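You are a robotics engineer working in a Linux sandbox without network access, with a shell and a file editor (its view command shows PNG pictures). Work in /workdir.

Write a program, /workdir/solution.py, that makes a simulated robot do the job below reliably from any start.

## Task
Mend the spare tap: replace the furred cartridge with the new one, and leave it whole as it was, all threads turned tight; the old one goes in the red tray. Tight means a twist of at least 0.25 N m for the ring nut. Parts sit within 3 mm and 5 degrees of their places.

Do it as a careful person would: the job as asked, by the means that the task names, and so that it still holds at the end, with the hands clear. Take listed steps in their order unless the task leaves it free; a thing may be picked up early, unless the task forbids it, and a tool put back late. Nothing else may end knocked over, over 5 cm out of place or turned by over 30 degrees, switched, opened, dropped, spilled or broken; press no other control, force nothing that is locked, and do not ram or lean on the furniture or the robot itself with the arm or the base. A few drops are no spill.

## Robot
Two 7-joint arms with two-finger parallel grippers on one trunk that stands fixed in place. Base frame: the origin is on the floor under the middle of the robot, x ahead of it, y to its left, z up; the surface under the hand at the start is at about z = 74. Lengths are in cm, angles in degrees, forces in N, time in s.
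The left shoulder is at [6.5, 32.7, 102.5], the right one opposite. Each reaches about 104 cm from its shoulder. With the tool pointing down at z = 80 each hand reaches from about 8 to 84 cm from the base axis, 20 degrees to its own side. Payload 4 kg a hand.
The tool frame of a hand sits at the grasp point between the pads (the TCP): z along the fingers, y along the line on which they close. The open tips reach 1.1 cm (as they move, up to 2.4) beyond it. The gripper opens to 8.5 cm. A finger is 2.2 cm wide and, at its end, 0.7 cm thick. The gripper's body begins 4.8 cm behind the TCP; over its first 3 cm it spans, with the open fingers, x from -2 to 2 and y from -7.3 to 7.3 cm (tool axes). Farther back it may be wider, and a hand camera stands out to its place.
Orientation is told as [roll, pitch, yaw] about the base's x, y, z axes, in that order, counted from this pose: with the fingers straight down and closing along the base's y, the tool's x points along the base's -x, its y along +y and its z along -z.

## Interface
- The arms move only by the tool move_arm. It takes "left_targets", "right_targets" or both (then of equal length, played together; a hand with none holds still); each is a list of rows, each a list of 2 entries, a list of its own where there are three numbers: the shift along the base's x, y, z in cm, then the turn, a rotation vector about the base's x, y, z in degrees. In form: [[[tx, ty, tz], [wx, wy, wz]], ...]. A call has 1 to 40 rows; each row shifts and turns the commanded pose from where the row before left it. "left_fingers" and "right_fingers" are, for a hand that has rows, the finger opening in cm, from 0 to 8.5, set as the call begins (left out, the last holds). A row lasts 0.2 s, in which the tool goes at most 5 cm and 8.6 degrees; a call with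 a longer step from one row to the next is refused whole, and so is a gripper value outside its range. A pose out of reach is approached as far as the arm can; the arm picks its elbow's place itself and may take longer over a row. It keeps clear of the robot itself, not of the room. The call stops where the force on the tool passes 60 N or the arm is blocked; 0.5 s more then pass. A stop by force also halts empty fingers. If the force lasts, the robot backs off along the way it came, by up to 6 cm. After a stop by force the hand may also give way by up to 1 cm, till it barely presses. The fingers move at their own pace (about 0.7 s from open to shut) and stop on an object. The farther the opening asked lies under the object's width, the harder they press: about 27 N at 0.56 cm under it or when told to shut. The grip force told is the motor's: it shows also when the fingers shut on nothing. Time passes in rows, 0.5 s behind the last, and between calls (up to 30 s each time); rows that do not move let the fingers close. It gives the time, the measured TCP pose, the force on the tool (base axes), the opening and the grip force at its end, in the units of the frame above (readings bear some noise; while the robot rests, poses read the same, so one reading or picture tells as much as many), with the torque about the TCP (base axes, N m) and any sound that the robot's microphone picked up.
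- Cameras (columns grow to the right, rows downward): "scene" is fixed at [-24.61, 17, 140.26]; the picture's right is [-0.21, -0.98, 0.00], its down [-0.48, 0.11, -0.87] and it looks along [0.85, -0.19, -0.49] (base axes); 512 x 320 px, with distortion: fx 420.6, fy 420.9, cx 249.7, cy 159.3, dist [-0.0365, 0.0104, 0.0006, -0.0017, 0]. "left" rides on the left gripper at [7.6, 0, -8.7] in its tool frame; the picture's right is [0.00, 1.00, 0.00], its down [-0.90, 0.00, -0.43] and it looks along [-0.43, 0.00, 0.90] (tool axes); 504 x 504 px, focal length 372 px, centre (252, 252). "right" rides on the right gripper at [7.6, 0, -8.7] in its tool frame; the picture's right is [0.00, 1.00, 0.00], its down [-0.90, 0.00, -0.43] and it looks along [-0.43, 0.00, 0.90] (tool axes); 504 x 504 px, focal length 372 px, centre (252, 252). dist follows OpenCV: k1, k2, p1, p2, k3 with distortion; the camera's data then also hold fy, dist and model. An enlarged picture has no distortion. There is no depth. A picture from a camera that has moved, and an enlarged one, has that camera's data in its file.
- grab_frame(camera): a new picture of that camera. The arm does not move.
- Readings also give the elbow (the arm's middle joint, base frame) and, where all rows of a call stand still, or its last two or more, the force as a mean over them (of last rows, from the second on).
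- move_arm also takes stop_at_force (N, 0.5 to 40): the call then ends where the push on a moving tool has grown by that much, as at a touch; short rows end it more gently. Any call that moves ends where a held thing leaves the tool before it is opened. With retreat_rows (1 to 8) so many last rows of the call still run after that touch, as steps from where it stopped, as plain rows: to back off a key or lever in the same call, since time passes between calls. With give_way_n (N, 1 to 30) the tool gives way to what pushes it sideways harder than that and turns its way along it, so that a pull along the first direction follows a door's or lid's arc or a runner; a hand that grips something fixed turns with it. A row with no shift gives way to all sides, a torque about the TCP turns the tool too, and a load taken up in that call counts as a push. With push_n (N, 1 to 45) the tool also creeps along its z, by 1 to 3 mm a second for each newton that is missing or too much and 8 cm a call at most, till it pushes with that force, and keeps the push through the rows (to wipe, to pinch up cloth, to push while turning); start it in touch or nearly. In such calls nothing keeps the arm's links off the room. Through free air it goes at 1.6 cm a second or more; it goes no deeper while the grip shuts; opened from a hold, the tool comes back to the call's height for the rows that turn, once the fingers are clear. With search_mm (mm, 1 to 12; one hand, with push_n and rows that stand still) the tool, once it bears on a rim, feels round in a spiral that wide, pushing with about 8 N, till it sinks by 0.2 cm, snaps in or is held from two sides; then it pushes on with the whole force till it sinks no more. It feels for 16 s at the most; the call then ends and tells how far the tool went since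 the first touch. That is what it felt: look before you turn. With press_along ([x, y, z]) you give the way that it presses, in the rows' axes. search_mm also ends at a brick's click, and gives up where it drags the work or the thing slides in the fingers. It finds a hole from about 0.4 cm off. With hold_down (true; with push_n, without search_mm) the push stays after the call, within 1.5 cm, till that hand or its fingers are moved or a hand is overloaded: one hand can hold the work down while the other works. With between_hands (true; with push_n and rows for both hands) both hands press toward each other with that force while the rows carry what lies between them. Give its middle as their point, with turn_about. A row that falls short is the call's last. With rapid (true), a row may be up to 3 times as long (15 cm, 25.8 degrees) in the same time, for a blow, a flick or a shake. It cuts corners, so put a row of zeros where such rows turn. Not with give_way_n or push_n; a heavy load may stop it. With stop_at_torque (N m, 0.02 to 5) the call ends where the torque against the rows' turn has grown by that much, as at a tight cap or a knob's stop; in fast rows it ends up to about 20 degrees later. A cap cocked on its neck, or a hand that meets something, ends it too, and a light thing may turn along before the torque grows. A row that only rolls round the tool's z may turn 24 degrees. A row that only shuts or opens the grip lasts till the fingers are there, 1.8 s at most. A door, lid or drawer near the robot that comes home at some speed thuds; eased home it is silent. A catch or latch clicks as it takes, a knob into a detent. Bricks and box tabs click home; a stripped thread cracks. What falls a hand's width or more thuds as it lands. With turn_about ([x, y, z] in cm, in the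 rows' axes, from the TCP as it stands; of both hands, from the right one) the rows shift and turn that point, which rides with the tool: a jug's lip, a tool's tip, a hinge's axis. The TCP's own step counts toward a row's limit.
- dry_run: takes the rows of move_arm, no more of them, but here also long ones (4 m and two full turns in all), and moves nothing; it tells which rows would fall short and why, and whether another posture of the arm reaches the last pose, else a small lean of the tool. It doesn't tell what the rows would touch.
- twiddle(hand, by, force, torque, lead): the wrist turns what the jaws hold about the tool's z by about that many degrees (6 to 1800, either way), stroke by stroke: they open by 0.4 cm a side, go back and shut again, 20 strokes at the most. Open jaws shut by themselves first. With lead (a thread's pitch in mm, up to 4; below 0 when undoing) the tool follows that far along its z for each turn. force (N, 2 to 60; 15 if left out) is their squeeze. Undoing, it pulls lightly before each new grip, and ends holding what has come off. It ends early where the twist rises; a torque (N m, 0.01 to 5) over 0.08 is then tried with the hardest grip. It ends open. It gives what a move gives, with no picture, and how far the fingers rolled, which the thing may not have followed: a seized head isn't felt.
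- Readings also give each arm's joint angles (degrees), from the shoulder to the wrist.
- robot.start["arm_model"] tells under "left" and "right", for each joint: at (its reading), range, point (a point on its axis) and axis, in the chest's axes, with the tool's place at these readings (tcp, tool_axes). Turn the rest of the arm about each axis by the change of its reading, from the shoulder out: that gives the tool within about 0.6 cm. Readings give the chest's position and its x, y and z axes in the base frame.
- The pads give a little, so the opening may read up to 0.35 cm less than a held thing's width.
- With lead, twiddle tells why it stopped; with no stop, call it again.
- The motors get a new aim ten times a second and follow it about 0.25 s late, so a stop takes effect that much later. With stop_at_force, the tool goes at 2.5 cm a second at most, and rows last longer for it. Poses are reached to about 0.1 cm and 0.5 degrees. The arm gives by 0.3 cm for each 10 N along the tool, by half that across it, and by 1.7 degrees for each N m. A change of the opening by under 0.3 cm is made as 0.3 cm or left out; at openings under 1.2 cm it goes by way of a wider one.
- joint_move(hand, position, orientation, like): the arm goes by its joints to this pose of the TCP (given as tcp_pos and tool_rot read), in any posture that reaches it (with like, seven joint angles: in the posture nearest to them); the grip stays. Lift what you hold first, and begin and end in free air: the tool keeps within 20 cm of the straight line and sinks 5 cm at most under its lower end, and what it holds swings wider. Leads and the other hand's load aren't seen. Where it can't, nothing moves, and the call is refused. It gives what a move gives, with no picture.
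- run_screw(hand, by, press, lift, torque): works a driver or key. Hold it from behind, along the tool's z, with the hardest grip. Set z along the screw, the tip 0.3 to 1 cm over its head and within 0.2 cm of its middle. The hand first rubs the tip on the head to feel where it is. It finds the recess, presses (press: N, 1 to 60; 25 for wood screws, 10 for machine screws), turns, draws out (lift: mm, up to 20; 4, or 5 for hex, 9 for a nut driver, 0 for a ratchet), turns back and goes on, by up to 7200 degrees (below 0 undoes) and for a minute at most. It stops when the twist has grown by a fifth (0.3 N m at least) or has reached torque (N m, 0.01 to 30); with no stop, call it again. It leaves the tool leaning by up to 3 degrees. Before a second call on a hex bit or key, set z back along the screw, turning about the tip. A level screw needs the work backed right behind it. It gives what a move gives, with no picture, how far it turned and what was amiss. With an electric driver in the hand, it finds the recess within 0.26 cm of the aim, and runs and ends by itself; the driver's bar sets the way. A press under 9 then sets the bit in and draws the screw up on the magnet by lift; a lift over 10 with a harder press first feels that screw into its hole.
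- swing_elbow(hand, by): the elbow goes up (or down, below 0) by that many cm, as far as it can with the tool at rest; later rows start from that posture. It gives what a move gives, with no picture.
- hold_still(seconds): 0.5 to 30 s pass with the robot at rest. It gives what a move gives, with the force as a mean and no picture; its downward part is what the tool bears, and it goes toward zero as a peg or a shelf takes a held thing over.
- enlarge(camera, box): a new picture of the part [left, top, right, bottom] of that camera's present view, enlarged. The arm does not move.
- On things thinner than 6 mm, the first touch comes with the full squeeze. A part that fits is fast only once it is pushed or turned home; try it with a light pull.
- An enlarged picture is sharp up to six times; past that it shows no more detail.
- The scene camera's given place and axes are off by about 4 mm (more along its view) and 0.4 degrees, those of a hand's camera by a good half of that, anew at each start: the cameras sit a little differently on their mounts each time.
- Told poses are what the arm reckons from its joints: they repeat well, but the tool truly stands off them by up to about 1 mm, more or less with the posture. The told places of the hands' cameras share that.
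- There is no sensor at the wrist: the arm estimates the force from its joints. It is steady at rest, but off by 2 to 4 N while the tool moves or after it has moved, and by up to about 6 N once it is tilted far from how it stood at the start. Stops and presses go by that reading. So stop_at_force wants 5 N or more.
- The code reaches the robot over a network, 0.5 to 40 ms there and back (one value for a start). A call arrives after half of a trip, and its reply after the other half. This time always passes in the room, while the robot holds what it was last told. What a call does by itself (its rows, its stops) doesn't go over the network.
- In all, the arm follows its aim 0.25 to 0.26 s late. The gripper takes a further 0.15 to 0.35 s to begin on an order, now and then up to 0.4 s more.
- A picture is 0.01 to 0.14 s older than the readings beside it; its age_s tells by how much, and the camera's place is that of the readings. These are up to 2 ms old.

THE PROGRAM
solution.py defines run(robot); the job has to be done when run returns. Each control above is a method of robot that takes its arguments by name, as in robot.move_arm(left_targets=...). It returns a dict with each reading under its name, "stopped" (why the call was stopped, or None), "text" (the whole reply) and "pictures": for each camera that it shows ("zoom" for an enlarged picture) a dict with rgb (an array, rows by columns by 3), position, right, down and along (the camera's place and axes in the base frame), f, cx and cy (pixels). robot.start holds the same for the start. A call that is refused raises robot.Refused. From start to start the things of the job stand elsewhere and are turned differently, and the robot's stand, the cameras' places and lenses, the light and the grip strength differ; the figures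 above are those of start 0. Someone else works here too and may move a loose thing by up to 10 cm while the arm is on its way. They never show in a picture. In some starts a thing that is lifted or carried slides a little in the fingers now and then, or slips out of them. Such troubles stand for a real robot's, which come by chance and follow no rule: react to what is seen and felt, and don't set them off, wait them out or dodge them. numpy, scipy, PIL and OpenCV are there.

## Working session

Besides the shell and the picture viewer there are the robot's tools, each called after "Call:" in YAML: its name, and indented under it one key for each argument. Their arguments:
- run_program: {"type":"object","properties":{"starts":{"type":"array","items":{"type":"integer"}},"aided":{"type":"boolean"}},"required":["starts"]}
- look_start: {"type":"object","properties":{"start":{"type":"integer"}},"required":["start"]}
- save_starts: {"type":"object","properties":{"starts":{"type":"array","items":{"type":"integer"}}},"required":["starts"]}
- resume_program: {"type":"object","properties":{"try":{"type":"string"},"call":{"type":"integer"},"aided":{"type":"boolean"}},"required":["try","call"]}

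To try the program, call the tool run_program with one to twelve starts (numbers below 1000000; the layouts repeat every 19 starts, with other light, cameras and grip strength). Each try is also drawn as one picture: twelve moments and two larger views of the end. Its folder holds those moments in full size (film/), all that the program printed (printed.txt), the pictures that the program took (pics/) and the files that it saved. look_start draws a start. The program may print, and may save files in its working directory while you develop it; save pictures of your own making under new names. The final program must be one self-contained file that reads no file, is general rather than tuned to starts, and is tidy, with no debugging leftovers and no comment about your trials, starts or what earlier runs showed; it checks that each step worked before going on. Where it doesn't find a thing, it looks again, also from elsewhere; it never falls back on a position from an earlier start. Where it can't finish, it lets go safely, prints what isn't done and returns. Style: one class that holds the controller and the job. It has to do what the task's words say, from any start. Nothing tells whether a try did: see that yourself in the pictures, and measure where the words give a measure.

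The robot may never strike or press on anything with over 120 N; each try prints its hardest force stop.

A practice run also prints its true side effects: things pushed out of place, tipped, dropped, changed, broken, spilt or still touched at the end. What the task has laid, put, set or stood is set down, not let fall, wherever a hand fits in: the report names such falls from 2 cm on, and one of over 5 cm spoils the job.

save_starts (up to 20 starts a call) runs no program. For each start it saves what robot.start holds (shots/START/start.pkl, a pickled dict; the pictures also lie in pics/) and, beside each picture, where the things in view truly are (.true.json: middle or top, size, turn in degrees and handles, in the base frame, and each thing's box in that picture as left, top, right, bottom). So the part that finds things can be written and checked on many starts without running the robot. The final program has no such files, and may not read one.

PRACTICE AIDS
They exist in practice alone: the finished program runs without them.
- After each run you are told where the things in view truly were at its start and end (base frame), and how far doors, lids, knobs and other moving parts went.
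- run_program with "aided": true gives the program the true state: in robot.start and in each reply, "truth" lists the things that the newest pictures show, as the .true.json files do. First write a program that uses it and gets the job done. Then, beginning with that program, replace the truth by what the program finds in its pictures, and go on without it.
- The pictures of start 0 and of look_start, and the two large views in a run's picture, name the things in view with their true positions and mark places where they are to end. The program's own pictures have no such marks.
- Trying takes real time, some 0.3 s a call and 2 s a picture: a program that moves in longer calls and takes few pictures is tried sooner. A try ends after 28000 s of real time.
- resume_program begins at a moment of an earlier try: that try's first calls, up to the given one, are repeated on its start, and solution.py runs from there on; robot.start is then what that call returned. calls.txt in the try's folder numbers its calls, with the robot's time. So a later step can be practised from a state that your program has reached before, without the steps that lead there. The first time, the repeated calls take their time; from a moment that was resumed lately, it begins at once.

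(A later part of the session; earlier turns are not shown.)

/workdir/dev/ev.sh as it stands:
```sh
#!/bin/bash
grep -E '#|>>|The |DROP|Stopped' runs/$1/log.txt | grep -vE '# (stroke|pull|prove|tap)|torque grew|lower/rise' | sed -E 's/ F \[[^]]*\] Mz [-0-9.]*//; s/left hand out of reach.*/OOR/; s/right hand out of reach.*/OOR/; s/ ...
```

```bash
cd /workdir && bash dev/ev.sh 035_start55; cat dev/vt.py dev/ed.py dev/drop.py
```

```text
 # find lever v6 at [51. 0. 85.4] tilt 0 err [-0.01 -0.05 0.05] eyaw -0.4 c 0.76 s 0.70 v 1.00
 19 44.7 take/rise r [50.98, -0.01, 89.47] [-0.2, 0.6, -135.4] g 4.19 J [18, 65, -4] E [32, -22, 133] >> heard: pop
 # grip lever v8 at [ 56.1 -14.1 76.8] tilt 0 err [-0.05 -0.03 0.17] eyaw -0.6 ttilt 3 [0.57] in tool [-0.06 0.05 2.62]
 # setdown 0.06
 # find lever v9 at [ 56.3 -13.9 74. ] tilt 0 err [0.1 0.16 0.05] eyaw -0.8 c 0.74 s 0.58 v 1.00
 # find ring nut v10 at [51. 0. 81.7] tilt 0 err [-0.02 -0.05 0.01] c 0.64 s 0.68 v 1.00
 56 102.0 regrip_nut/raise_elbow r [50.91, 0.12, 84.6] [-0.1, 0.1, 111.7] g 7.04 J [-18, 59, -91] E [26, -11, 132] >> OOR
 66 119.5 regrip_nut/raise_elbow r [50.93, 0.07, 84.69] [0.0, -0.1, 111.3] g 7.07 J [-15, 58, -94] E [27, -12, 132] >> OOR
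 76 137.3 regrip_nut/raise_elbow r [50.97, 0.1, 84.76] [0.0, -0.1, 111.7] g 7.01 J [-11, 58, -97] E [28, -13, 132] >> OOR
 85 153.6 regrip_nut/raise_elbow r [50.96, 0.11, 84.84] [-0.1, -0.1, 111.1] g 7.04 J [-18, 59, -92] E [26, -11, 132] >> OOR
 # grip ring nut v12 at [52.8 10.4 77.2] tilt 0 err [0.09 0.04 0.14] [0.67] in tool [-0. 0.03 2.69]
 # setdown 0.13
 # find ring nut v13 at [52.7 10.5 74. ] tilt 0 err [-0.05 0.05 0.05] c 0.61 s 0.79 v 1.00
 # find old cartridge v14 at [51. 0.1 80.4] tilt 0 err [ 0.02 -0.05 0. ] c 0.72 s 0.58 v 1.00
 # find tray v15 at [63.9 -6. 74. ] tilt 0 err [ 0.13 -0.01 0. ] c 0.89 s 0.67 v 0.92
 # grip old cartridge v16 at [63.9 -6. 77.5] tilt 0 err [-0.02 0.01 0.21] [0.63] in tool [0.02 0.03 4.9 ]
 # setdown 0.16
 # find old cartridge v17 at [64. -6. 74.4] tilt 0 err [-0.01 -0.04 0. ] c 0.95 s 0.68 v 1.00
 # find tray v18 at [63.9 -6. 74. ] tilt 0 err [ 0.09 -0.01 0. ] c 0.78 s 0.66 v 0.84
 # find new cartridge v19 at [37.6 0.4 74. ] tilt 0 err [0. 0.06 0. ] c 0.91 s 0.73 v 1.00
 # find new cartridge v20 at [37.7 0.3 74. ] tilt 0 err [0.05 0.02 0. ] c 0.94 s 0.72 v 1.00
 # find new cartridge v21 at [37.7 0.3 74. ] tilt 0 err [ 0.08 -0. 0. ] c 0.95 s 0.69 v 1.00
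 # grip new cartridge v22 at [51. 0.1 83.5] tilt 1 err [ 0.08 -0.01 0.09] ttilt 1 [0.65] in tool [0. 0.04 4.94]
 # insert new cartridge 0.07
 # find new cartridge v23 at [51. 0.1 80.5] tilt 0 err [ 0.06 -0.01 0.06] c 0.83 s 0.75 v 1.00
 # find ring nut v24 at [52.7 10.5 74. ] tilt 0 err [-0.05 0.05 0.05] c 0.61 s 0.79 v 1.00
 # find ring nut v25 at [52.8 10.4 74. ] tilt 0 err [0.03 0. 0.05] c 0.78 s 0.74 v 1.00
 # find ring nut v26 at [52.8 10.4 74. ] tilt 0 err [ 0.04 -0. 0.05] c 0.87 s 0.69 v 1.00
 # grip ring nut v27 at [51. 0.2 87.7] tilt 0 err [0.1 0.06 0.07] [0.69] in tool [0.02 0.05 2.55]
 # insert ring nut 0.13
187 317.8 regrip_nut/raise_elbow r [50.85, 0.11, 84.99] [-0.2, 0.3, -38.5] g 7.01 J [2, 58, 104] E [30, -17, 133] >> OOR
198 344.1 regrip_nut/raise_elbow r [51.0, 0.02, 84.99] [0.0, -0.3, -38.5] g 7.01 J [3, 58, 103] E [30, -17, 133] >> OOR
209 367.7 regrip_nut/raise_elbow r [50.99, 0.26, 84.89] [0.1, 0.1, -38.8] g 7.01 J [13, 58, 95] E [33, -20, 132] >> OOR
220 391.0 regrip_nut/raise_elbow r [51.09, -0.07, 84.8] [0.0, -0.1, -38.3] g 7.04 J [16, 59, 94] E [33, -20, 132] >> OOR
231 415.0 regrip_nut/raise_elbow r [51.15, 0.13, 84.79] [0.0, 0.1, -38.4] g 7.01 J [16, 59, 94] E [33, -20, 132] >> OOR
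242 441.3 regrip_nut/raise_elbow r [51.02, 0.15, 84.75] [-0.1, 0.1, -38.4] g 7.07 J [16, 59, 94] E [33, -20, 132] >> OOR
 # find ring nut v28 at [51. 0.1 81.7] tilt 0 err [ 0.04 -0.02 0.09] c 0.57 s 0.69 v 1.00
 # find lever v29 at [ 56.2 -14. 74. ] tilt 0 err [0.01 0.11 0.05] eyaw -0.5 c 0.87 s 0.66 v 1.00
 # find lever v30 at [ 56.2 -14.1 74. ] tilt 0 err [-0. -0.06 0.05] eyaw 0.6 c 0.50 s 0.61 v 1.00
 # find lever v31 at [ 56.2 -14.1 74. ] tilt 0 err [ 0.01 -0.03 0.05] eyaw 0.3 c 0.30 s 0.67 v 0.92
274 492.0 travel/rise r [56.22, -13.95, 88.77] [-0.2, 0.0, 151.3] g 2.37 J [-25, 64, -30] E [28, -15, 134] >> stopped in row 4 (right hand): the held thing left the tool;
The lever: it slipped out of the fingers.
 # find lever None v32 [47.6, -16.2, 75.3] 173
 # find lever None v33 [47.6, -16.2, 75.3] 173
 # find lever None v34 [47.6, -16.2, 75.3] 173
 # find lever v35 at [ 49.6 -19.4 77. ] tilt 173 err [ 0.07 -0.08 0.07] eyaw 178.8 ttilt 173 c 0.89 s 0.58 v 1.00
 # find lever v36 at [ 49.7 -19.2 77. ] tilt 173 err [0.1 0.12 0.07] eyaw 178.8 ttilt 173 c 0.73 s 0.65 v 1.00
 # find lever v37 at [ 49.6 -19.4 77. ] tilt 173 err [-0.05 -0.09 0.07] eyaw 179.9 ttilt 173 c 0.43 s 0.57 v 1.00
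 # find lever v38 at [ 49.6 -19.5 77. ] tilt 173 err [-0.07 -0.15 0.07] eyaw -179.8 ttilt 173 c 0.12 s 0.60 v 1.00
The lever: it is no longer where it was seen.
 # find lever v39 at [ 49.7 -19.4 77. ] tilt 173 err [0.1 0. 0.07] eyaw 179.1 ttilt 173 c 0.68 s 0.66 v 1.00
 # find lever v40 at [ 49.6 -19.4 77. ] tilt 173 err [-0.05 -0.09 0.07] eyaw 180.0 ttilt 173 c 0.40 s 0.55 v 1.00
 # find lever v41 at [ 49.5 -19.5 77. ] tilt 173 err [-0.12 -0.22 0.07] eyaw -179.6 ttilt 173 c 0.30 s 0.58 v 1.00
331 632.9 reach/travel r [44.66, 5.58, 85.22] [15.2, 56.7, -17.5] g 4.19 J [-20, 86, 132] E [45, -28, 117] >> stopped in row 20 (right hand): FORCE
The lever: the way is blocked.
344 649.7 reach/travel r [53.16, 9.69, 85.45] [14.4, 58.6, -48.0] g 4.19 J [-29, 61, 122] E [45, -33, 118] >> stopped in row 19 (right hand): FORCE
The lever: the way is blocked.
345 651.7 travel/rise r [53.21, 9.6, 92.99] [16.0, 59.2, -46.0] g 3.04 J [-30, 66, 117] E [43, -33, 122] >> heard: thud | stopped in row 3 (right hand): the held thing le
The lever: it slipped out of the fingers.
 # find lever v44 at [43.7 2. 77. ] tilt 173 err [-0.18 -0.05 0.07] eyaw -179.1 ttilt 173 c 0.62 s 0.60 v 0.85
 # find lever v45 at [43.9 2. 77. ] tilt 173 err [-0.02 0.01 0.07] eyaw -179.2 ttilt 173 c 0.88 s 0.62 v 1.00
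 # find lever v46 at [43.9 1.9 77. ] tilt 173 err [ 0.05 -0.07 0.07] eyaw -179.7 ttilt 173 c 0.39 s 0.56 v 1.00
 # find lever v47 at [43.8 1.7 77. ] tilt 173 err [-0.06 -0.17 0.07] eyaw 178.8 ttilt 173 c 0.12 s 0.56 v 0.99
The lever: it is no longer where it was seen.
 # find lever v48 at [43.9 2. 77. ] tilt 173 err [0.05 0.13 0.07] eyaw 179.0 ttilt 173 c 0.87 s 0.66 v 1.00
382 722.1 reach/travel r [43.67, 1.13, 83.98] [7.3, -30.7, 86.2] g 6.4 J [-64, 51, -65] E [27, -17, 135] >> stopped in row 22 (right hand): FORCE
The lever: the way is blocked.
 # find lever v49 at [43.8 2. 77. ] tilt 173 err [-0.08 0.14 0.07] eyaw 178.8 ttilt 173 c 0.79 s 0.69 v 1.00
 # find lever v50 at [43.9 1.9 77. ] tilt 173 err [ 0.01 -0.05 0.07] eyaw -179.8 ttilt 173 c 0.39 s 0.57 v 1.00
 # find lever v51 at [43.8 1.7 77. ] tilt 173 err [-0.1 -0.25 0.07] eyaw -179.8 ttilt 173 c 0.15 s 0.54 v 0.99
The lever: it is no longer where it was seen.
 # find lever v52 at [43.9 2. 77. ] tilt 173 err [0.02 0.13 0.07] eyaw 179.6 ttilt 173 c 0.86 s 0.65 v 1.00
 # find lever v53 at [43.9 1.9 77. ] tilt 173 err [ 0.02 -0.05 0.07] eyaw 179.9 ttilt 173 c 0.39 s 0.54 v 1.00
 # find lever v54 at [43.9 1.8 77. ] tilt 173 err [-0.04 -0.15 0.07] eyaw 179.5 ttilt 173 c 0.13 s 0.56 v 0.99
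The lever: it is no longer where it was seen.
 # find lever v55 at [43.9 2. 77. ] tilt 173 err [-0.04 0.11 0.07] eyaw 179.8 ttilt 173 c 0.87 s 0.63 v 1.00
 # find lever v56 at [43.9 2. 77. ] tilt 173 err [0.03 0.02 0.07] eyaw -179.8 ttilt 173 c 0.54 s 0.62 v 1.00
 # find lever v57 at [43.9 1.9 77. ] tilt 173 err [-0.01 -0.07 0.07] eyaw 179.8 ttilt 173 c 0.38 s 0.56 v 1.00
 # grip lever v59 at [49. 13.4 79.1] tilt 90 err [ 0.06 0.04 -0.11] eyaw 86.2 ttilt 90 [0.6] in tool [-0.27 0.05 1.36]
 # setdown -0.09
456 852.7 travel/rise r [51.56, 11.16, 90.55] [13.9, 59.0, -19.0] g 6.43 J [-68, 118, 116] E [45, -17, 106] >> OOR
 # find lever v60 at [48.6 13.3 76.1] tilt 90 err [ 0.06 -0.14 0.01] eyaw 90.2 ttilt 90 c 0.62 s 0.49 v 1.00
 # find lever v61 at [48.4 13.3 76.1] tilt 90 err [-0.05 -0.07 0.01] eyaw 90.7 ttilt 90 c 0.43 s 0.57 v 0.87
 # find lever v62 at [48.4 13.3 76.1] tilt 90 err [-0.1 -0.07 0.01] eyaw 90.7 ttilt 90 c 0.35 s 0.59 v 0.81
472 883.9 travel/rise r [47.76, 13.78, 89.08] [-0.3, 0.2, 150.6] g 3.07 J [-53, 87, -50] E [18, 2, 122] >> stopped in row 4 (right hand): the held thing left the tool; th
The lever: it slipped out of the fingers.
 # find lever v63 at [47.7 11.9 76.1] tilt 90 err [ 0.04 -0.06 0.01] eyaw 90.6 ttilt 90 c 0.45 s 0.48 v 1.00
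 # find lever v64 at [47.6 11.9 76.1] tilt 90 err [-0.07 -0.04 0.01] eyaw 90.6 ttilt 90 c 0.39 s 0.57 v 0.88
 # find lever v65 at [47.5 11.9 76.1] tilt 90 err [-0.08 -0.04 0.01] eyaw 90.9 ttilt 90 c 0.33 s 0.59 v 0.81
 # grip lever v67 at [54.6 10. 79. ] tilt 90 err [0.07 0.02 0.12] eyaw 89.8 ttilt 90 [0.5] in tool [0.82 0.03 1.61]
 # setdown 0.16
 # find lever v68 at [54.7 10. 76.1] tilt 90 err [ 0.04 -0.01 0.01] eyaw 90.6 ttilt 90 c 0.54 s 0.49 v 1.00
 # find lever v69 at [54.7 9.9 76.1] tilt 90 err [ 0.01 -0.06 0.01] eyaw 90.3 ttilt 90 c 0.33 s 0.50 v 0.88
 # find lever v70 at [54.7 9.9 76.1] tilt 90 err [ 0.03 -0.13 0.01] eyaw 90.0 ttilt 90 c 0.30 s 0.53 v 0.80
 # grip lever v72 at [54.6 9.9 79. ] tilt 90 err [0.07 0.02 0.1 ] eyaw 93.0 ttilt 90 [0.5] in tool [0.93 0.03 1.59]
 # setdown 0.13
 # find lever v73 at [54.9 9.8 76.1] tilt 90 err [0.1 0.02 0.01] eyaw 90.3 ttilt 90 c 0.52 s 0.48 v 1.00
 # find lever v74 at [54.9 9.8 76.1] tilt 90 err [ 0.03 -0.02 0.01] eyaw 89.8 ttilt 90 c 0.35 s 0.48 v 0.88
 # find lever v75 at [54.9 9.7 76.1] tilt 90 err [ 0.07 -0.09 0.01] eyaw 90.1 ttilt 90 c 0.32 s 0.54 v 0.81
 # grip lever v77 at [54.6 9.9 79.1] tilt 90 err [0.08 0.02 0.13] eyaw 97.1 ttilt 91 [0.49] in tool [0.92 0.05 1.51]
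 # setdown 0.16
Stopped: the lever could not be brought to its place. Not done: push the lever on, see that the old cartridge is still in the tray.
import sys,pickle,json,glob
exec(open('/workdir/src/a_head.py').read()+open('/workdir/src/b_find.py').read())
DOWN=frame(turn=180*Y)
def mkview(p):
    cam=np.eye(4); cam[:3,0]=p['right'];cam[:3,1]=p['down'];cam[:3,2]=p['along'];cam[:3,3]=p['position']
    u,_,vt=np.linalg.svd(cam[:3,:3]); cam[:3,:3]=u@vt
    rgb=np.asarray(p['rgb'])
    return Record(rgb=rgb,camera=cam,focal=p['f'],centre=np.array([p['cx'],p['cy']])-0.5,size=rgb.shape[:2],tensor=edge_tensor(rgb),clear=np.ones(rgb.shape[:2],np.float32),masks=colour_masks(rgb,edge_tensor(rgb)))
def load(f):
    d=pickle.load(open(f,'rb')); v=mkview(d[0]); v.r=d[1]; return v
def draw(v,things,others=(),k=2,box=None,S=None):
    pts,n=visible_edges(v,things,others); uv=project(v,pts)
    if box is None:
        c=(uv.max(0)+uv.min(0))/2; h=(uv.max(0)-uv.min(0)).max()/2*1.15+6
    else: c,h=np.array(box[:2]),box[2]
    S=S or 500; k=S/(2*h)
    M=np.array([[k,0,S/2-k*c[0]],[0,k,S/2-k*c[1]]])
    im=cv2.warpAffine(np.ascontiguousarray(v.rgb[...,::-1]),M,(S,S),flags=cv2.INTER_CUBIC)
    for q in uv@M[:,:2].T+M[:,2]: cv2.circle(im,tuple(np.round(q*8).astype(int).tolist()),6,(255,0,255),-1,cv2.LINE_AA,3)
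    return im
def sheet(ims,cols=3,f='/workdir/tmp/a.png'):
    ims=list(ims)
    while len(ims)%cols: ims.append(ims[0]*0)
    cv2.imwrite(f,np.vstack([np.hstack(ims[i:i+cols]) for i in range(0,len(ims),cols)]))

def toolof(r,h):
    T=np.eye(4); T[:3,:3]=Rotation.from_euler('xyz',r[h+'_tool_rot'],degrees=True).as_matrix(); T[:3,3]=r[h+'_tcp_pos']; return T@DOWN
def maskfingers(v,r,h):
    T=toolof(r,h); v.clear=(~grown(covered(v,[carried(T,p) for p in finger_pieces(r[h+'_finger_gap'])]),5)).astype(np.float32); return v
def starts():
    for i in range(19):
        s=pickle.load(open(f'/workdir/shots/{i}/start.pkl','rb')); T={}
        for c in ['scene','left','right']:
            for t in json.load(open(f'/workdir/shots/{i}/pics/000_{c}.true.json'))['things']:
                if t['name']=='red tray' and 'top' not in t: continue
                T[t['name']]=t
        for h in SIDE:
            v=maskfingers(mkview(s['pictures'][h]),s,h); v.backdrop=backdrop(v,v.clear>0); v.masks['steel']&=~v.backdrop; v.masks['furred']&=~v.backdrop
            yield i,h,v,T
np.set_printoptions(suppress=True,precision=2,linewidth=200)
TN={'lever':'tap lever','ring nut':'ring nut','old cartridge':'old cartridge','new cartridge':'new cartridge','tray':'red tray'}
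MID={'lever':(3.5,0,2.05),'ring nut':(0,0,1.65),'old cartridge':(0,0,3.4),'new cartridge':(0,0,3.4),'tray':(0,0,0.4)}
def lv(f,mount=None):
    d=pickle.load(open(f,'rb')); p=dict(d['pic']); p['rgb']=cv2.imread(f[:-3]+'png')[...,::-1].copy()
    v=mkview(p); v.told=v.camera.copy(); v.d=Record(**d); v.tool=toolof(d['r'],d['hand']); v.f=f; v.camera=(v.tool if np.linalg.norm(d['mount'][:3,3])>5 else v.told)@d['mount']
    maskfingers(v,d['r'],d['hand'])
    th=list(d['places'].items())+([] if d['tap'] is None else assembled(d['tap'],['base','body']))+([(d['held'],v.tool@d['grip'])] if d['held'] else []); v.things=th
    v.backdrop=backdrop(v,(v.clear>0)&~grown(silhouette(v,th),7)); v.masks['steel']&=~v.backdrop; v.masks['furred']&=~v.backdrop
    if d['who']=='measure_grip': v.clear[:]=1
    return v
def meta(f): return Record(**pickle.load(open(f,'rb')))
def edit(p,*pairs):
    s=open(p).read()
    for a,b in pairs:
        assert s.count(a)==1,(a,s.count(a))
        s=s.replace(a,b)
    open(p,'w').write(s)
def cut(p,a,b,new):
    s=open(p).read(); i=s.index(a); j=s.index(b,i); open(p,'w').write(s[:i]+new+s[j:])
J='src/c_job.py'; F='src/b_find.py'; H='src/a_head.py'
class X_(Dev):
    """practice only: lets each part tumble from a low height once, to exercise the recovery"""
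    WHICH=None
    def __init__(s,robot):
        super().__init__(robot)
        s.rng=np.random.default_rng(int(np.asarray(robot.start['pictures']['scene']['rgb']).sum())%2**31); s.done=set(); s.step=0
    def bring(s,name,*a):
        s.step+=1; return super().bring(name,*a)
    def travel(s,goal,fingers=None):
        if s.held and s.step not in s.done and (s.WHICH is None or s.step in s.WHICH) and apart(goal[:3,3],s.aim[:3,3])>4:
            s.done.add(s.step); r=s.rng; name=s.held
            if s.step>3 and r.random()<0.5:
                T=shifted(goal,r.uniform(0.2,1.0)*heading(r.uniform(0,360))+r.uniform(0,1.5)*Z)
            else:
                g=s.parking_goals(name); up=np.where(tilt(g.poses)<1)[0]
                for _ in range(400):
                    G=g.poses[up[r.integers(0,60)]]
                    part=frame(G[:3,3],r.uniform(40,65)*heading(r.uniform(0,360)))@frame(turn=r.uniform(0,360)*Z)
                    part=shifted(part,(TABLE+r.uniform(0.5,3)-carried(part,outline(name))[:,2].min())*Z)
                    T=part@inverse(s.grip)
                    if s.burden(name,T[None],False)[0]<7: break
            super().travel(T)
            s.set_fingers(8.5); s.call('hold_still',seconds=1.5); s.call('grab_frame',camera=s.hand)
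            t=s.tr.get(TN[name],{}); print('DROP',name,t.get('centre'),t.get('tilt'))
            s.check_hold()
        return super().travel(goal,fingers)
Job=X_
```

```bash
cd /workdir && bash dev/ev.sh 035_start62
```

```text
 # find lever v6 at [43.8 -0. 85.2] tilt 0 err [-0.07 -0.1 -0.14] eyaw -0.0 c 0.64 s 0.74 v 1.00
 18 45.0 take/rise l [43.85, -0.07, 89.33] [0.1, 0.1, -134.8] g 4.2 J [-14, 58, -74] E [21, 14, 137] >> heard: pop
 20 47.1 reach/travel l [44.07, 0.28, 93.01] [0.0, 0.0, -136.8] g 1.04 J [-12, 64, -73] E [20, 15, 138] >> heard: thud | stopped in row 1 (left hand): the held thing left
The lever: it slipped out of the fingers.
 # find lever v7 at [48. -6.9 77. ] tilt 173 err [ 0.09 -0.19 -0.13] eyaw 177.6 ttilt 168 c 0.87 s 0.63 v 0.99
 # find lever v8 at [48. -6.8 77. ] tilt 173 err [ 0.05 -0.12 -0.13] eyaw 177.6 ttilt 168 c 0.90 s 0.68 v 1.00
 # find lever v9 at [47.4 -6.7 77. ] tilt 173 err [-0.49 0.02 -0.13] eyaw 178.8 ttilt 168 c 0.77 s 0.49 v 0.71
The lever: it is no longer where it was seen.
 # find lever v10 at [48. -6.8 77. ] tilt 173 err [ 0.05 -0.12 -0.13] eyaw 177.6 ttilt 168 c 0.87 s 0.68 v 1.00
 # find lever v11 at [47.3 -6.6 77. ] tilt 173 err [-0.49 0.06 -0.13] eyaw 179.3 ttilt 168 c 0.77 s 0.47 v 0.73
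The lever: it is no longer where it was seen.
 # find lever v12 at [47.8 -6.9 77. ] tilt 173 err [-0.08 -0.17 -0.13] eyaw 177.9 ttilt 168 c 0.85 s 0.67 v 1.00
 # find lever v13 at [47.4 -6.7 77. ] tilt 173 err [-0.46 -0.05 -0.13] eyaw 178.7 ttilt 168 c 0.79 s 0.47 v 0.74
 # find lever v14 at [47.2 -6.6 77. ] tilt 173 err [-0.56 0.02 -0.13] eyaw -179.3 ttilt 168 c 0.76 s 0.48 v 0.58
 81 157.0 travel/raise_elbow l [45.14, 12.53, 93.34] [0.0, 46.5, -149.8] g 4.12 J [56, 48, -129] E [13, 15, 140] >> OOR
 # grip lever v16 at [46.1 13.1 80.3] tilt 99 err [-0.08 -0.2 0.09] eyaw -133.6 ttilt 99 [0.55] in tool [ 0.59 -0.03 0.97]
 # setdown 1.82
The lever: it found no proper footing.
The lever: the grasp does not suit the goal.
The lever: the grasp does not suit the goal.
The lever: the grasp does not suit the goal.
The lever: the grasp does not suit the goal.
The lever: the grasp does not suit the goal.
The lever: the grasp does not suit the goal.
The lever: the grasp does not suit the goal.
The lever: the grasp does not suit the goal.
The lever: the grasp does not suit the goal.
The lever: the grasp does not suit the goal.
Stopped: the lever could not be brought to its place. Not done: take the lever off, take the ring nut off, put the old cartridge in the tray, put the new cartridge in, sc
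100 195.8 set_down_here/rise l [45.46, 12.76, 77.89] [0.9, 0.9, -149.0] g 4.08 J [11, 32, -68] E [31, 24, 135] >> stopped in row 14 (left hand): FORCE
```

```bash
cd /workdir && awk '/^ *3(2[0-9]|3[0-9]|4[0-6]) /' runs/035_start55/log.txt | cut -c1-330; ls runs/035_start55 runs/035_start55/film
```

```text
320  614.7 take/rise                r [50.2, -18.92, 79.4] [-8.1, -29.8, -142.4] F [1.0, -1.7, -0.7] Mz -0.14 g 4.19 J [-9, 87, 24] E [39, -18, 124] 
321  616.8 travel/rise              r [50.19, -18.94, 93.14] [-8.1, -29.8, -142.4] F [0.0, -0.4, -0.7] Mz -0.13 g 4.19 J [-8, 103, 24] E [36, -19, 129] 
322  617.7 reach/travel             r [50.15, -18.98, 93.11] [-3.9, -15.0, -144.2] F [1.5, 1.4, -1.7] Mz 0.0 g 4.19 J [-8, 82, 25] E [30, -22, 135] 
323  618.6 reach/travel             r [50.18, -18.99, 93.14] [0.0, 0.3, -144.8] F [1.4, -0.7, -2.1] Mz -0.22 g 4.19 J [-8, 60, 26] E [23, -24, 140] 
324  622.9 reach/travel             r [44.65, 5.38, 93.16] [0.1, -0.1, -25.2] F [0.5, 0.2, -1.1] Mz 0.06 g 4.19 J [11, 68, 102] E [27, -18, 136] 
325  624.0 reach/travel             r [44.72, 5.4, 93.23] [2.3, 14.8, -24.8] F [0.6, -1.0, -0.6] Mz 0.01 g 4.19 J [-1, 73, 113] E [32, -21, 134] 
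326  625.0 reach/travel             r [44.68, 5.39, 93.16] [5.3, 29.9, -24.0] F [0.6, -0.4, 0.0] Mz 0.12 g 4.19 J [-10, 79, 120] E [36, -24, 130] 
327  626.6 reach/travel             r [44.64, 5.47, 93.16] [9.4, 44.5, -21.5] F [1.5, -1.6, 0.0] Mz 0.01 g 4.19 J [-17, 86, 125] E [40, -26, 126] 
328  627.6 reach/travel             r [44.63, 5.49, 93.18] [16.2, 59.0, -16.0] F [-0.4, -0.6, 0.8] Mz 0.02 g 4.19 J [-22, 93, 127] E [44, -28, 120] 
330  628.4 reach/travel             r [44.6, 5.48, 93.15] [16.1, 58.9, -16.0] F [-0.2, -0.5, 0.9] Mz 0.02 g 4.19 J [-22, 93, 127] E [44, -28, 120] 
331  632.9 reach/travel             r [44.66, 5.58, 85.22] [15.2, 56.7, -17.5] F [0.7, -2.0, 2.8] Mz -0.21 g 4.19 J [-20, 86, 132] E [45, -28, 117] >> stopped in row 20 (right hand): the force on the tool changed by as much as was asked; the commanded pose now lies on the row's line, as far along as 
332  634.7 travel/rise              r [44.69, 5.55, 92.94] [15.3, 56.9, -17.5] F [0.7, -2.4, -0.1] Mz -0.15 g 4.19 J [-21, 91, 127] E [44, -28, 121] 
333  635.6 reach/travel             r [44.68, 5.58, 92.94] [9.0, 42.7, -22.4] F [0.7, -0.4, 0.0] Mz 0.01 g 4.19 J [-15, 84, 124] E [40, -27, 126] 
334  636.7 reach/travel             r [44.61, 5.54, 92.97] [5.2, 28.8, -24.2] F [0.1, -0.5, -0.7] Mz -0.01 g 4.19 J [-8, 78, 119] E [36, -24, 130] 
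335  637.6 reach/travel             r [44.72, 5.56, 92.97] [2.5, 14.6, -25.4] F [1.1, -1.5, -1.2] Mz -0.15 g 4.19 J [0, 72, 112] E [32, -21, 134] 
336  638.6 reach/travel             r [44.63, 5.55, 92.98] [0.0, 0.6, -25.7] F [1.3, -0.7, -1.6] Mz 0.0 g 4.19 J [10, 68, 102] E [28, -18, 135] 
337  640.7 reach/travel             r [53.22, 9.55, 93.09] [0.2, 0.3, -55.4] F [0.6, 1.0, -1.1] Mz 0.02 g 4.19 J [5, 80, 80] E [32, -13, 129] 
338  641.6 reach/travel             r [53.17, 9.61, 93.07] [2.7, 15.1, -54.7] F [-0.3, 1.0, -0.9] Mz 0.08 g 4.19 J [-4, 73, 88] E [34, -18, 130] 
339  642.6 reach/travel             r [53.15, 9.65, 93.05] [5.4, 30.2, -54.0] F [1.4, 0.5, 0.0] Mz 0.11 g 4.19 J [-14, 67, 98] E [37, -24, 129] 
340  643.5 reach/travel             r [53.13, 9.61, 93.09] [9.4, 44.7, -51.5] F [1.1, -1.1, -2.1] Mz 0.21 g 4.19 J [-23, 65, 108] E [40, -29, 127] 
341  644.4 reach/travel             r [53.18, 9.53, 93.09] [15.8, 59.1, -46.4] F [-0.1, -1.3, -0.1] Mz 0.0 g 4.19 J [-30, 66, 117] E [43, -33, 122] 
343  645.3 reach/travel             r [53.18, 9.53, 93.04] [15.8, 59.1, -46.4] F [0.2, -0.9, 0.1] Mz 0.0 g 4.19 J [-30, 65, 117] E [43, -33, 122] 
344  649.7 reach/travel             r [53.16, 9.69, 85.45] [14.4, 58.6, -48.0] F [-0.2, -1.1, 3.7] Mz -0.3 g 4.19 J [-29, 61, 122] E [45, -33, 118] >> stopped in row 19 (right hand): the force on the tool changed by as much as was asked; the commanded pose now lies on the row's line, as far along as 
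345  651.7 travel/rise              r [53.21, 9.6, 92.99] [16.0, 59.2, -46.0] F [0.6, -1.3, 1.4] Mz -0.04 g 3.04 J [-30, 66, 117] E [43, -33, 122] >> heard: thud | stopped in row 3 (right hand): the held thing left the tool; the commanded pose is now the measured one
346  653.7 let_go/set_fingers       r [53.21, 9.6, 92.98] [16.0, 59.2, -46.0] F [0.7, -1.2, 1.4] Mz -0.04 g 6.48 J [-30, 66, 117] E [43, -33, 122] 
runs/035_start55:
calls.txt
film
film.png
log.txt
pics
printed.txt
solution.py
v01.pkl
v01.png
v02.pkl
v02.png
v03.pkl
v03.png
v04.pkl
v04.png
v05.pkl
v05.png
v06.pkl
v06.png
v07.pkl
v07.png
v08.pkl
v08.png
v09.pkl
v09.png
v10.pkl
v10.png
v11.pkl
v11.png
v12.pkl
v12.png
v13.pkl
v13.png
v14.pkl
v14.png
v15.pkl
v15.png
v16.pkl
v16.png
v17.pkl
v17.png
v18.pkl
v18.png
v19.pkl
v19.png
v20.pkl
v20.png
v21.pkl
v21.png
v22.pkl
v22.png
v23.pkl
v23.png
v24.pkl
v24.png
v25.pkl
v25.png
v26.pkl
v26.png
v27.pkl
v27.png
v28.pkl
v28.png
v29.pkl
v29.png
v30.pkl
v30.png
v31.pkl
v31.png
v32.pkl
v32.png
v33.pkl
v33.png
v34.pkl
v34.png
v35.pkl
v35.png
v36.pkl
v36.png
v37.pkl
v37.png
v38.pkl
v38.png
v39.pkl
v39.png
v40.pkl
v40.png
v41.pkl
v41.png
v42.pkl
v42.png
v43.pkl
v43.png
v44.pkl
v44.png
v45.pkl
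v45.png
v46.pkl
v46.png
v47.pkl
v47.png
v48.pkl
v48.png
v49.pkl
v49.png
v50.pkl
v50.png
v51.pkl
v51.png
v52.pkl
v52.png
v53.pkl
v53.png
v54.pkl
v54.png
v55.pkl
v55.png
v56.pkl
v56.png
v57.pkl
v57.png
v58.pkl
v58.png
v59.pkl
v59.png
v60.pkl
v60.png
v61.pkl
v61.png
v62.pkl
v62.png
v63.pkl
v63.png
v64.pkl
v64.png
v65.pkl
v65.png
v66.pkl
v66.png
v67.pkl
v67.png
v68.pkl
v68.png
v69.pkl
v69.png
v70.pkl
v70.png
v71.pkl
v71.png
v72.pkl
v72.png
v73.pkl
v73.png
v74.pkl
v74.png
v75.pkl
v75.png
v76.pkl
v76.png
v77.pkl
v77.png

runs/035_start55/film:
00_0s.png
01_41s.png
02_82s.png
03_119s.png
04_169s.png
05_236s.png
06_294s.png
07_428s.png
08_617s.png
09_773s.png
10_904s.png
11_1018s.png
```

```bash
cd /workdir && awk '/^ *(4[4-9][0-9]|5[0-9][0-9]) /' runs/035_start55/log.txt | cut -c1-200 | head -90
```

```text
440  826.5 reach/travel             r [49.75, 12.6, 93.18] [0.4, 0.0, -26.6] F [-0.3, -0.9, -1.6] Mz 0.15 g 4.19 J [16, 80, 99] E [32, -13, 129] 
441  827.4 reach/travel             r [49.83, 12.61, 93.32] [3.2, 14.8, -26.2] F [1.0, -0.7, -2.3] Mz 0.13 g 4.19 J [7, 84, 106] E [36, -16, 127] 
442  828.4 reach/travel             r [49.8, 12.65, 93.28] [6.1, 29.8, -25.0] F [0.1, -0.9, -0.6] Mz -0.01 g 4.19 J [-2, 90, 111] E [40, -19, 123] 
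443  829.3 reach/travel             r [49.81, 12.64, 93.35] [9.7, 44.3, -22.9] F [0.5, -0.7, -1.2] Mz 0.04 g 4.19 J [-9, 97, 114] E [43, -20, 118] 
444  830.2 reach/travel             r [49.83, 12.61, 93.23] [16.4, 58.7, -17.7] F [0.3, -2.3, 1.8] Mz -0.12 g 4.19 J [-16, 104, 115] E [45, -21, 111] 
446  831.1 reach/travel             r [49.83, 12.62, 93.2] [16.3, 58.6, -17.8] F [0.4, -2.4, 0.7] Mz -0.1 g 4.19 J [-15, 104, 115] E [45, -21, 111] 
447  837.0 reach/travel             r [49.78, 12.66, 79.96] [16.2, 58.6, -17.8] F [-0.6, -3.3, 1.0] Mz -0.23 g 4.19 J [-13, 99, 124] E [46, -20, 104] 
449  838.1 set_down/hold_over       r [49.7, 12.63, 80.07] [14.3, 59.0, -19.4] F [-0.1, -2.6, 0.6] Mz -0.11 g 4.19 J [-13, 100, 122] E [46, -20, 103] 
450  838.8 hold_over/settle_on      r [49.51, 12.69, 80.03] [14.3, 59.0, -18.9] F [0.8, -2.9, 1.7] Mz 0.09 g 4.19 J [-13, 100, 123] E [46, -20, 103] 
451  839.6 hold_over/settle_on      r [49.4, 12.68, 80.01] [13.8, 59.3, -18.9] F [1.2, -3.0, 1.4] Mz 0.03 g 4.19 J [-13, 102, 122] E [46, -19, 103] 
452  841.3 lower/rise               r [49.42, 12.66, 77.48] [13.8, 59.3, -18.9] F [0.2, -3.0, 2.1] Mz -0.13 g 4.19 J [-13, 103, 124] E [45, -19, 100] 
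453  844.6 lower/rise               r [49.39, 12.69, 76.9] [13.8, 59.4, -18.9] F [0.6, -1.8, 3.4] Mz 0.07 g 4.19 J [-13, 103, 124] E [45, -19, 100] >> stopped in row 14 (right hand): the force on the 
454  846.2 let_go/set_fingers       r [49.39, 12.68, 76.9] [13.8, 59.4, -18.9] F [1.2, -2.1, 2.7] Mz 0.12 g 6.43 J [-13, 103, 124] E [45, -19, 100] 
455  849.8 park/set_down            r [50.62, 11.69, 78.08] [15.3, 58.9, -16.5] F [24.3, 19.2, -7.3] Mz 2.48 g 6.4 J [-76, 113, 122] E [44, -17, 97] 
456  852.7 travel/rise              r [51.56, 11.16, 90.55] [13.9, 59.0, -19.0] F [1.5, -2.3, 1.7] Mz -0.12 g 6.43 J [-68, 118, 116] E [45, -17, 106] >> right hand out of reach, approached as far as t
457  853.8 visit/travel             r [51.52, 11.15, 90.54] [8.2, 44.4, -23.5] F [0.4, -1.9, 0.7] Mz 0.02 g 6.43 J [-52, 106, 127] E [41, -14, 117] 
458  854.9 visit/travel             r [51.5, 11.15, 90.52] [4.9, 29.8, -25.6] F [2.0, -1.6, 1.5] Mz -0.14 g 6.43 J [-44, 97, 129] E [36, -11, 122] 
459  855.9 visit/travel             r [51.62, 11.07, 90.47] [2.3, 15.0, -26.7] F [1.2, -0.3, -1.1] Mz 0.23 g 6.43 J [-35, 88, 127] E [31, -8, 126] 
460  857.0 visit/travel             r [51.56, 11.14, 90.61] [0.1, 0.2, -27.0] F [0.5, -0.3, -1.0] Mz 0.08 g 6.43 J [-28, 80, 123] E [25, -5, 127] 
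461  857.9 visit/travel             r [47.29, 14.1, 93.03] [0.0, -0.1, -41.8] F [2.0, -1.1, -1.5] Mz -0.02 g 6.43 J [-28, 83, 104] E [22, -4, 128] 
462  859.2 visit/travel             r [47.29, 14.1, 93.03] [0.0, -0.1, -41.8] F [0.9, -1.3, 0.4] Mz 0.0 g 8.51 J [-28, 83, 104] E [22, -4, 128] 
464  870.3 reach/travel             r [47.9, 13.74, 92.98] [-0.1, 0.1, 150.0] F [1.6, 0.7, -1.1] Mz 0.28 g 6.43 J [-52, 92, -53] E [19, 1, 124] 
465  876.0 reach/travel             r [47.95, 13.71, 80.23] [0.0, 0.0, 150.2] F [0.3, -0.2, 1.3] Mz 0.01 g 6.43 J [-57, 78, -48] E [19, 4, 118] 
467  877.9 _run_code/take           r [47.75, 13.82, 77.76] [0.0, 0.0, 150.6] F [0.7, -0.2, -0.5] Mz 0.28 g 6.43 J [-58, 76, -47] E [19, 4, 117] 
469  878.9 _run_code/take           r [47.76, 13.82, 77.78] [0.0, 0.0, 150.6] F [0.7, 0.1, -0.3] Mz 0.27 g 6.43 J [-58, 76, -47] E [19, 4, 117] 
470  880.6 close_on/set_fingers     r [47.75, 13.82, 77.79] [0.0, 0.0, 150.6] F [1.1, 0.3, -0.2] Mz 0.28 g 4.16 J [-58, 76, -47] E [19, 4, 117] 
471  882.2 take/rise                r [47.74, 13.8, 79.25] [0.0, 0.1, 150.6] F [0.9, -0.6, -2.5] Mz 0.24 g 4.16 J [-57, 77, -47] E [19, 4, 118] 
472  883.9 travel/rise              r [47.76, 13.78, 89.08] [-0.3, 0.2, 150.6] F [0.2, 0.5, 0.3] Mz 0.24 g 3.07 J [-53, 87, -50] E [18, 2, 122] >> stopped in row 4 (right hand): the held thing left th
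473  885.7 let_go/set_fingers       r [47.77, 13.76, 89.07] [-0.2, 0.2, 150.6] F [0.2, -0.2, -1.0] Mz 0.29 g 6.4 J [-53, 87, -50] E [19, 2, 122] 
474  886.6 travel/rise              r [47.74, 13.77, 92.96] [-0.2, 0.2, 150.6] F [0.9, 0.4, -0.3] Mz 0.16 g 6.4 J [-51, 91, -53] E [19, 1, 124] 
475  887.9 visit/travel             r [48.41, 13.41, 92.99] [-0.2, 0.2, 150.6] F [0.3, -1.1, -0.2] Mz 0.17 g 8.48 J [-51, 91, -52] E [20, 1, 124] 
477  891.5 reach/travel             r [46.93, 12.2, 93.01] [0.1, -0.1, 154.7] F [1.3, 0.4, 0.3] Mz 0.13 g 6.4 J [-50, 89, -46] E [18, 1, 125] 
478  897.2 reach/travel             r [46.91, 12.26, 80.21] [0.2, -0.1, 154.7] F [1.2, -0.2, 0.2] Mz 0.13 g 6.4 J [-56, 76, -41] E [18, 4, 119] 
480  899.1 _run_code/take           r [46.87, 12.24, 77.72] [0.2, -0.1, 154.6] F [-0.2, -0.1, 0.5] Mz 0.13 g 6.4 J [-58, 74, -40] E [18, 4, 118] 
482  900.1 _run_code/take           r [46.86, 12.26, 77.77] [0.1, -0.1, 154.7] F [-0.1, 0.1, 0.6] Mz 0.13 g 6.4 J [-58, 74, -40] E [18, 4, 118] 
483  902.4 close_on/set_fingers     r [46.87, 12.29, 77.77] [0.2, -0.1, 155.0] F [0.4, 0.9, 1.0] Mz 0.13 g 4.16 J [-58, 74, -40] E [18, 4, 118] 
484  903.9 take/rise                r [46.77, 12.33, 79.27] [0.1, -0.1, 155.0] F [-0.7, -0.6, -2.0] Mz -0.1 g 4.16 J [-56, 75, -40] E [18, 4, 119] 
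485  906.0 travel/rise              r [46.77, 12.29, 92.84] [0.1, 0.0, 154.9] F [0.1, -0.2, -2.1] Mz 0.03 g 4.16 J [-50, 89, -46] E [18, 1, 125] 
486  908.9 reach/travel             r [54.17, 9.3, 92.82] [0.3, -0.1, -120.1] F [0.5, -0.4, -1.8] Mz 0.19 g 4.16 J [-40, 88, 37] E [25, -3, 125] 
488  909.7 reach/travel             r [54.19, 9.37, 92.84] [0.2, -0.1, -120.1] F [0.4, -0.1, -2.4] Mz 0.24 g 4.16 J [-40, 88, 37] E [25, -3, 125] 
489  915.3 reach/travel             r [54.16, 9.35, 80.56] [0.2, 0.0, -120.1] F [0.5, -0.1, -1.4] Mz 0.11 g 4.16 J [-43, 73, 41] E [26, -1, 121] 
491  916.6 set_down/hold_over       r [54.19, 9.29, 80.5] [-0.5, 0.0, -119.6] F [0.1, 0.2, -1.7] Mz -0.01 g 4.16 J [-43, 74, 42] E [26, -1, 121] 
492  917.5 hold_over/settle_on      r [54.13, 9.23, 80.82] [-0.8, -0.4, -120.1] F [0.5, -0.4, -1.5] Mz 0.04 g 4.16 J [-44, 75, 42] E [26, -1, 121] 
493  918.2 hold_over/settle_on      r [54.04, 9.29, 80.6] [-0.9, 0.3, -120.0] F [0.7, -1.5, -1.4] Mz -0.05 g 4.16 J [-45, 74, 42] E [26, -1, 121] 
494  919.7 lower/rise               r [54.18, 9.3, 78.22] [-0.9, 0.3, -120.1] F [0.8, 0.8, -1.0] Mz 0.16 g 4.16 J [-45, 72, 43] E [26, 0, 120] 
495  922.1 lower/rise               r [54.16, 9.35, 77.86] [-0.4, 0.2, -120.1] F [0.8, 0.3, 0.6] Mz 0.24 g 4.16 J [-45, 71, 42] E [26, 0, 120] >> stopped in row 9 (right hand): the force on the tool c
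496  923.7 let_go/set_fingers       r [54.17, 9.34, 77.86] [-1.1, 0.1, -120.1] F [1.1, 2.2, -0.8] Mz 0.25 g 6.4 J [-45, 72, 42] E [27, 0, 120] 
497  924.8 park/set_down            r [54.15, 9.25, 80.9] [-1.1, 0.2, -120.1] F [2.3, -0.5, -0.4] Mz 0.01 g 6.4 J [-43, 74, 42] E [26, -1, 121] 
498  926.3 travel/rise              r [54.12, 9.28, 93.0] [-1.1, 0.1, -120.1] F [0.7, -0.4, -1.4] Mz 0.19 g 6.4 J [-40, 89, 37] E [26, -4, 125] 
499  927.6 visit/travel             r [53.8, 8.62, 93.01] [-0.7, -0.2, -120.1] F [1.5, -1.0, -0.9] Mz -0.01 g 8.48 J [-39, 88, 38] E [25, -4, 126] 
501  937.2 reach/travel             r [54.29, 9.19, 92.96] [-0.5, 0.0, -119.2] F [1.1, -0.6, 0.5] Mz -0.01 g 6.4 J [-39, 88, 38] E [26, -4, 125] 
502  943.0 reach/travel             r [54.31, 9.21, 80.24] [-0.5, -0.1, -119.2] F [0.1, -0.2, 0.4] Mz 0.1 g 6.4 J [-43, 74, 42] E [26, -1, 121] 
504  944.9 _run_code/take           r [54.28, 9.2, 77.79] [-0.6, -0.1, -119.2] F [0.0, 1.6, 0.1] Mz 0.16 g 6.4 J [-44, 71, 43] E [27, -1, 120] 
506  945.9 _run_code/take           r [54.29, 9.1, 77.78] [-0.5, 0.0, -119.7] F [1.3, 0.2, -0.5] Mz 0.19 g 6.4 J [-44, 71, 42] E [27, -1, 120] 
507  947.6 close_on/set_fingers     r [54.31, 9.12, 77.81] [-0.5, 0.0, -119.7] F [1.6, 0.0, -0.9] Mz 0.17 g 4.19 J [-44, 71, 42] E [27, -1, 120] 
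508  949.2 take/rise                r [54.34, 9.14, 79.29] [-0.5, 0.0, -119.7] F [0.0, -1.3, -2.2] Mz 0.11 g 4.19 J [-43, 72, 42] E [26, -1, 120] 
509  951.5 travel/rise              r [54.32, 9.05, 92.81] [-0.5, 0.0, -119.8] F [0.8, 0.6, -1.7] Mz 0.2 g 4.19 J [-40, 88, 38] E [26, -4, 125] 
510  952.2 reach/travel             r [54.1, 9.13, 92.93] [-0.8, -0.3, -119.7] F [1.0, 0.1, -1.5] Mz 0.12 g 4.19 J [-40, 89, 37] E [26, -4, 125] 
512  953.1 reach/travel             r [54.1, 9.12, 92.88] [-0.9, -0.3, -119.7] F [0.2, 0.4, -0.8] Mz 0.14 g 4.19 J [-40, 89, 37] E [26, -4, 125] 
513  958.7 reach/travel             r [54.14, 9.12, 80.64] [-0.9, -0.3, -119.7] F [0.4, 0.3, -1.2] Mz 0.05 g 4.19 J [-43, 74, 42] E [26, -1, 121] 
515  960.2 set_down/hold_over       r [54.07, 9.08, 80.52] [-0.3, 0.0, -119.8] F [0.6, -0.7, -1.7] Mz -0.04 g 4.19 J [-43, 73, 42] E [26, -1, 121] 
516  960.9 hold_over/settle_on      r [54.1, 9.15, 80.66] [0.4, 0.0, -119.7] F [1.0, -0.1, -1.0] Mz -0.22 g 4.19 J [-42, 73, 42] E [26, -1, 121] 
517  962.6 lower/rise               r [54.02, 9.11, 78.12] [0.4, -0.1, -119.7] F [1.0, 0.2, 0.1] Mz 0.13 g 4.19 J [-43, 70, 42] E [26, 0, 120] 
518  965.0 lower/rise               r [54.08, 9.21, 77.82] [0.4, -0.1, -119.7] F [1.2, 0.3, 2.4] Mz 0.12 g 4.19 J [-44, 70, 42] E [26, 0, 120] >> stopped in row 10 (right hand): the force on the tool 
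519  966.6 let_go/set_fingers       r [54.08, 9.21, 77.82] [0.4, -0.1, -119.7] F [1.2, 0.2, 2.1] Mz 0.11 g 6.4 J [-44, 70, 42] E [26, 0, 120] 
520  967.7 park/set_down            r [54.06, 9.18, 80.84] [0.5, -0.1, -119.7] F [1.3, -0.2, -0.6] Mz -0.1 g 6.4 J [-42, 73, 41] E [26, -1, 121] 
521  969.2 travel/rise              r [54.09, 9.15, 93.08] [0.5, -0.1, -119.7] F [1.5, -0.6, -2.6] Mz 0.1 g 6.4 J [-39, 88, 37] E [25, -4, 126] 
522  970.5 visit/travel             r [53.8, 8.6, 92.99] [-0.2, -0.2, -119.7] F [1.0, 0.2, -0.3] Mz 0.0 g 8.48 J [-39, 87, 38] E [25, -4, 126] 
524  979.5 reach/travel             r [54.41, 9.07, 93.02] [-0.2, -0.2, -119.7] F [0.8, -0.4, -0.3] Mz 0.06 g 6.4 J [-39, 89, 37] E [26, -4, 125] 
525  985.2 reach/travel             r [54.48, 9.08, 80.25] [-0.2, -0.2, -119.7] F [2.1, -1.0, -0.7] Mz 0.21 g 6.4 J [-43, 74, 42] E [26, -1, 121] 
527  987.0 _run_code/take           r [54.4, 9.03, 77.73] [-0.2, -0.2, -119.7] F [1.5, -0.1, 0.6] Mz 0.02 g 6.4 J [-44, 71, 42] E [27, -1, 120] 
529  988.1 _run_code/take           r [54.42, 9.05, 77.78] [-0.2, -0.2, -119.7] F [1.3, -0.2, 0.5] Mz 0.03 g 6.4 J [-44, 71, 42] E [27, -1, 120] 
530  990.3 close_on/set_fingers     r [54.43, 8.98, 77.78] [-0.3, -0.1, -119.7] F [1.1, 0.3, 0.3] Mz 0.02 g 4.16 J [-44, 71, 42] E [27, -1, 120] 
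531  991.8 take/rise                r [54.44, 8.99, 79.3] [-0.3, -0.1, -119.7] F [1.4, -0.3, -2.9] Mz 0.23 g 4.16 J [-43, 72, 42] E [26, -1, 120] 
532  994.0 travel/rise              r [54.41, 8.97, 92.83] [-0.1, 0.0, -119.7] F [0.9, -1.3, -2.1] Mz 0.1 g 4.16 J [-39, 88, 38] E [26, -4, 125] 
533  994.8 reach/travel             r [54.05, 9.22, 93.0] [-0.4, -0.2, -119.6] F [1.2, -0.2, -2.1] Mz 0.04 g 4.16 J [-39, 89, 37] E [26, -4, 125] 
535  995.7 reach/travel             r [54.1, 9.2, 92.91] [-0.5, -0.3, -119.6] F [1.3, 0.8, -1.1] Mz 0.13 g 4.16 J [-39, 89, 37] E [26, -4, 125] 
536 1001.2 reach/travel             r [54.12, 9.15, 80.58] [-0.5, -0.2, -119.7] F [0.5, -0.5, -1.2] Mz 0.08 g 4.16 J [-43, 74, 42] E [26, -1, 121] 
538 1002.6 set_down/hold_over       r [54.0, 9.14, 80.51] [0.3, -0.1, -119.6] F [1.1, 0.7, -1.1] Mz 0.0 g 4.16 J [-42, 73, 41] E [26, -1, 121] 
539 1003.4 hold_over/settle_on      r [54.09, 9.19, 80.53] [0.3, -0.1, -119.7] F [0.9, 0.3, -1.6] Mz 0.11 g 4.16 J [-42, 73, 41] E [26, -1, 121] 
540 1004.1 hold_over/settle_on      r [54.07, 9.19, 80.57] [0.2, -0.1, -120.2] F [-0.1, -0.1, -0.6] Mz 0.05 g 4.16 J [-42, 73, 41] E [26, -1, 121] 
541 1005.6 lower/rise               r [54.06, 9.22, 78.12] [0.2, -0.1, -120.2] F [0.9, -1.5, -1.4] Mz 0.23 g 4.16 J [-43, 70, 41] E [26, 0, 120] 
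542 1008.2 lower/rise               r [54.09, 9.22, 77.76] [0.2, -0.1, -120.2] F [0.1, 0.4, 1.1] Mz 0.13 g 4.16 J [-43, 70, 41] E [26, 0, 120] >> stopped in row 10 (right hand): the force on the tool 
543 1009.7 let_go/set_fingers       r [54.09, 9.22, 77.77] [0.2, -0.1, -120.2] F [0.0, 0.5, 0.7] Mz 0.12 g 6.4 J [-43, 70, 41] E [26, 0, 120] 
544 1010.9 park/set_down            r [54.04, 9.2, 80.87] [0.2, -0.1, -120.2] F [0.5, -1.4, -1.8] Mz 0.03 g 6.4 J [-41, 73, 40] E [26, -1, 121] 
545 1012.4 clear_arm/rise           r [54.07, 9.18, 93.03] [0.3, -0.1, -120.2] F [0.9, 0.3, -1.0] Mz 0.13 g 6.4 J [-37, 87, 36] E [26, -4, 126] 
546 1014.3 withdraw/clear_arm       r [46.24, 9.2, 106.4] [0.3, -0.1, -120.2] F [0.9, -0.5, -0.7] Mz -0.01 g 6.4 J [-32, 100, 30] E [20, -7, 132] 
547 1018.1 withdraw/clear_arm       r [28.04, -32.11, 112.11] [0.2, -0.1, -89.8] F [0.6, -0.7, -1.1] Mz 0.08 g 6.4 J [19, 95, 53] E [3, -52, 140] 
```

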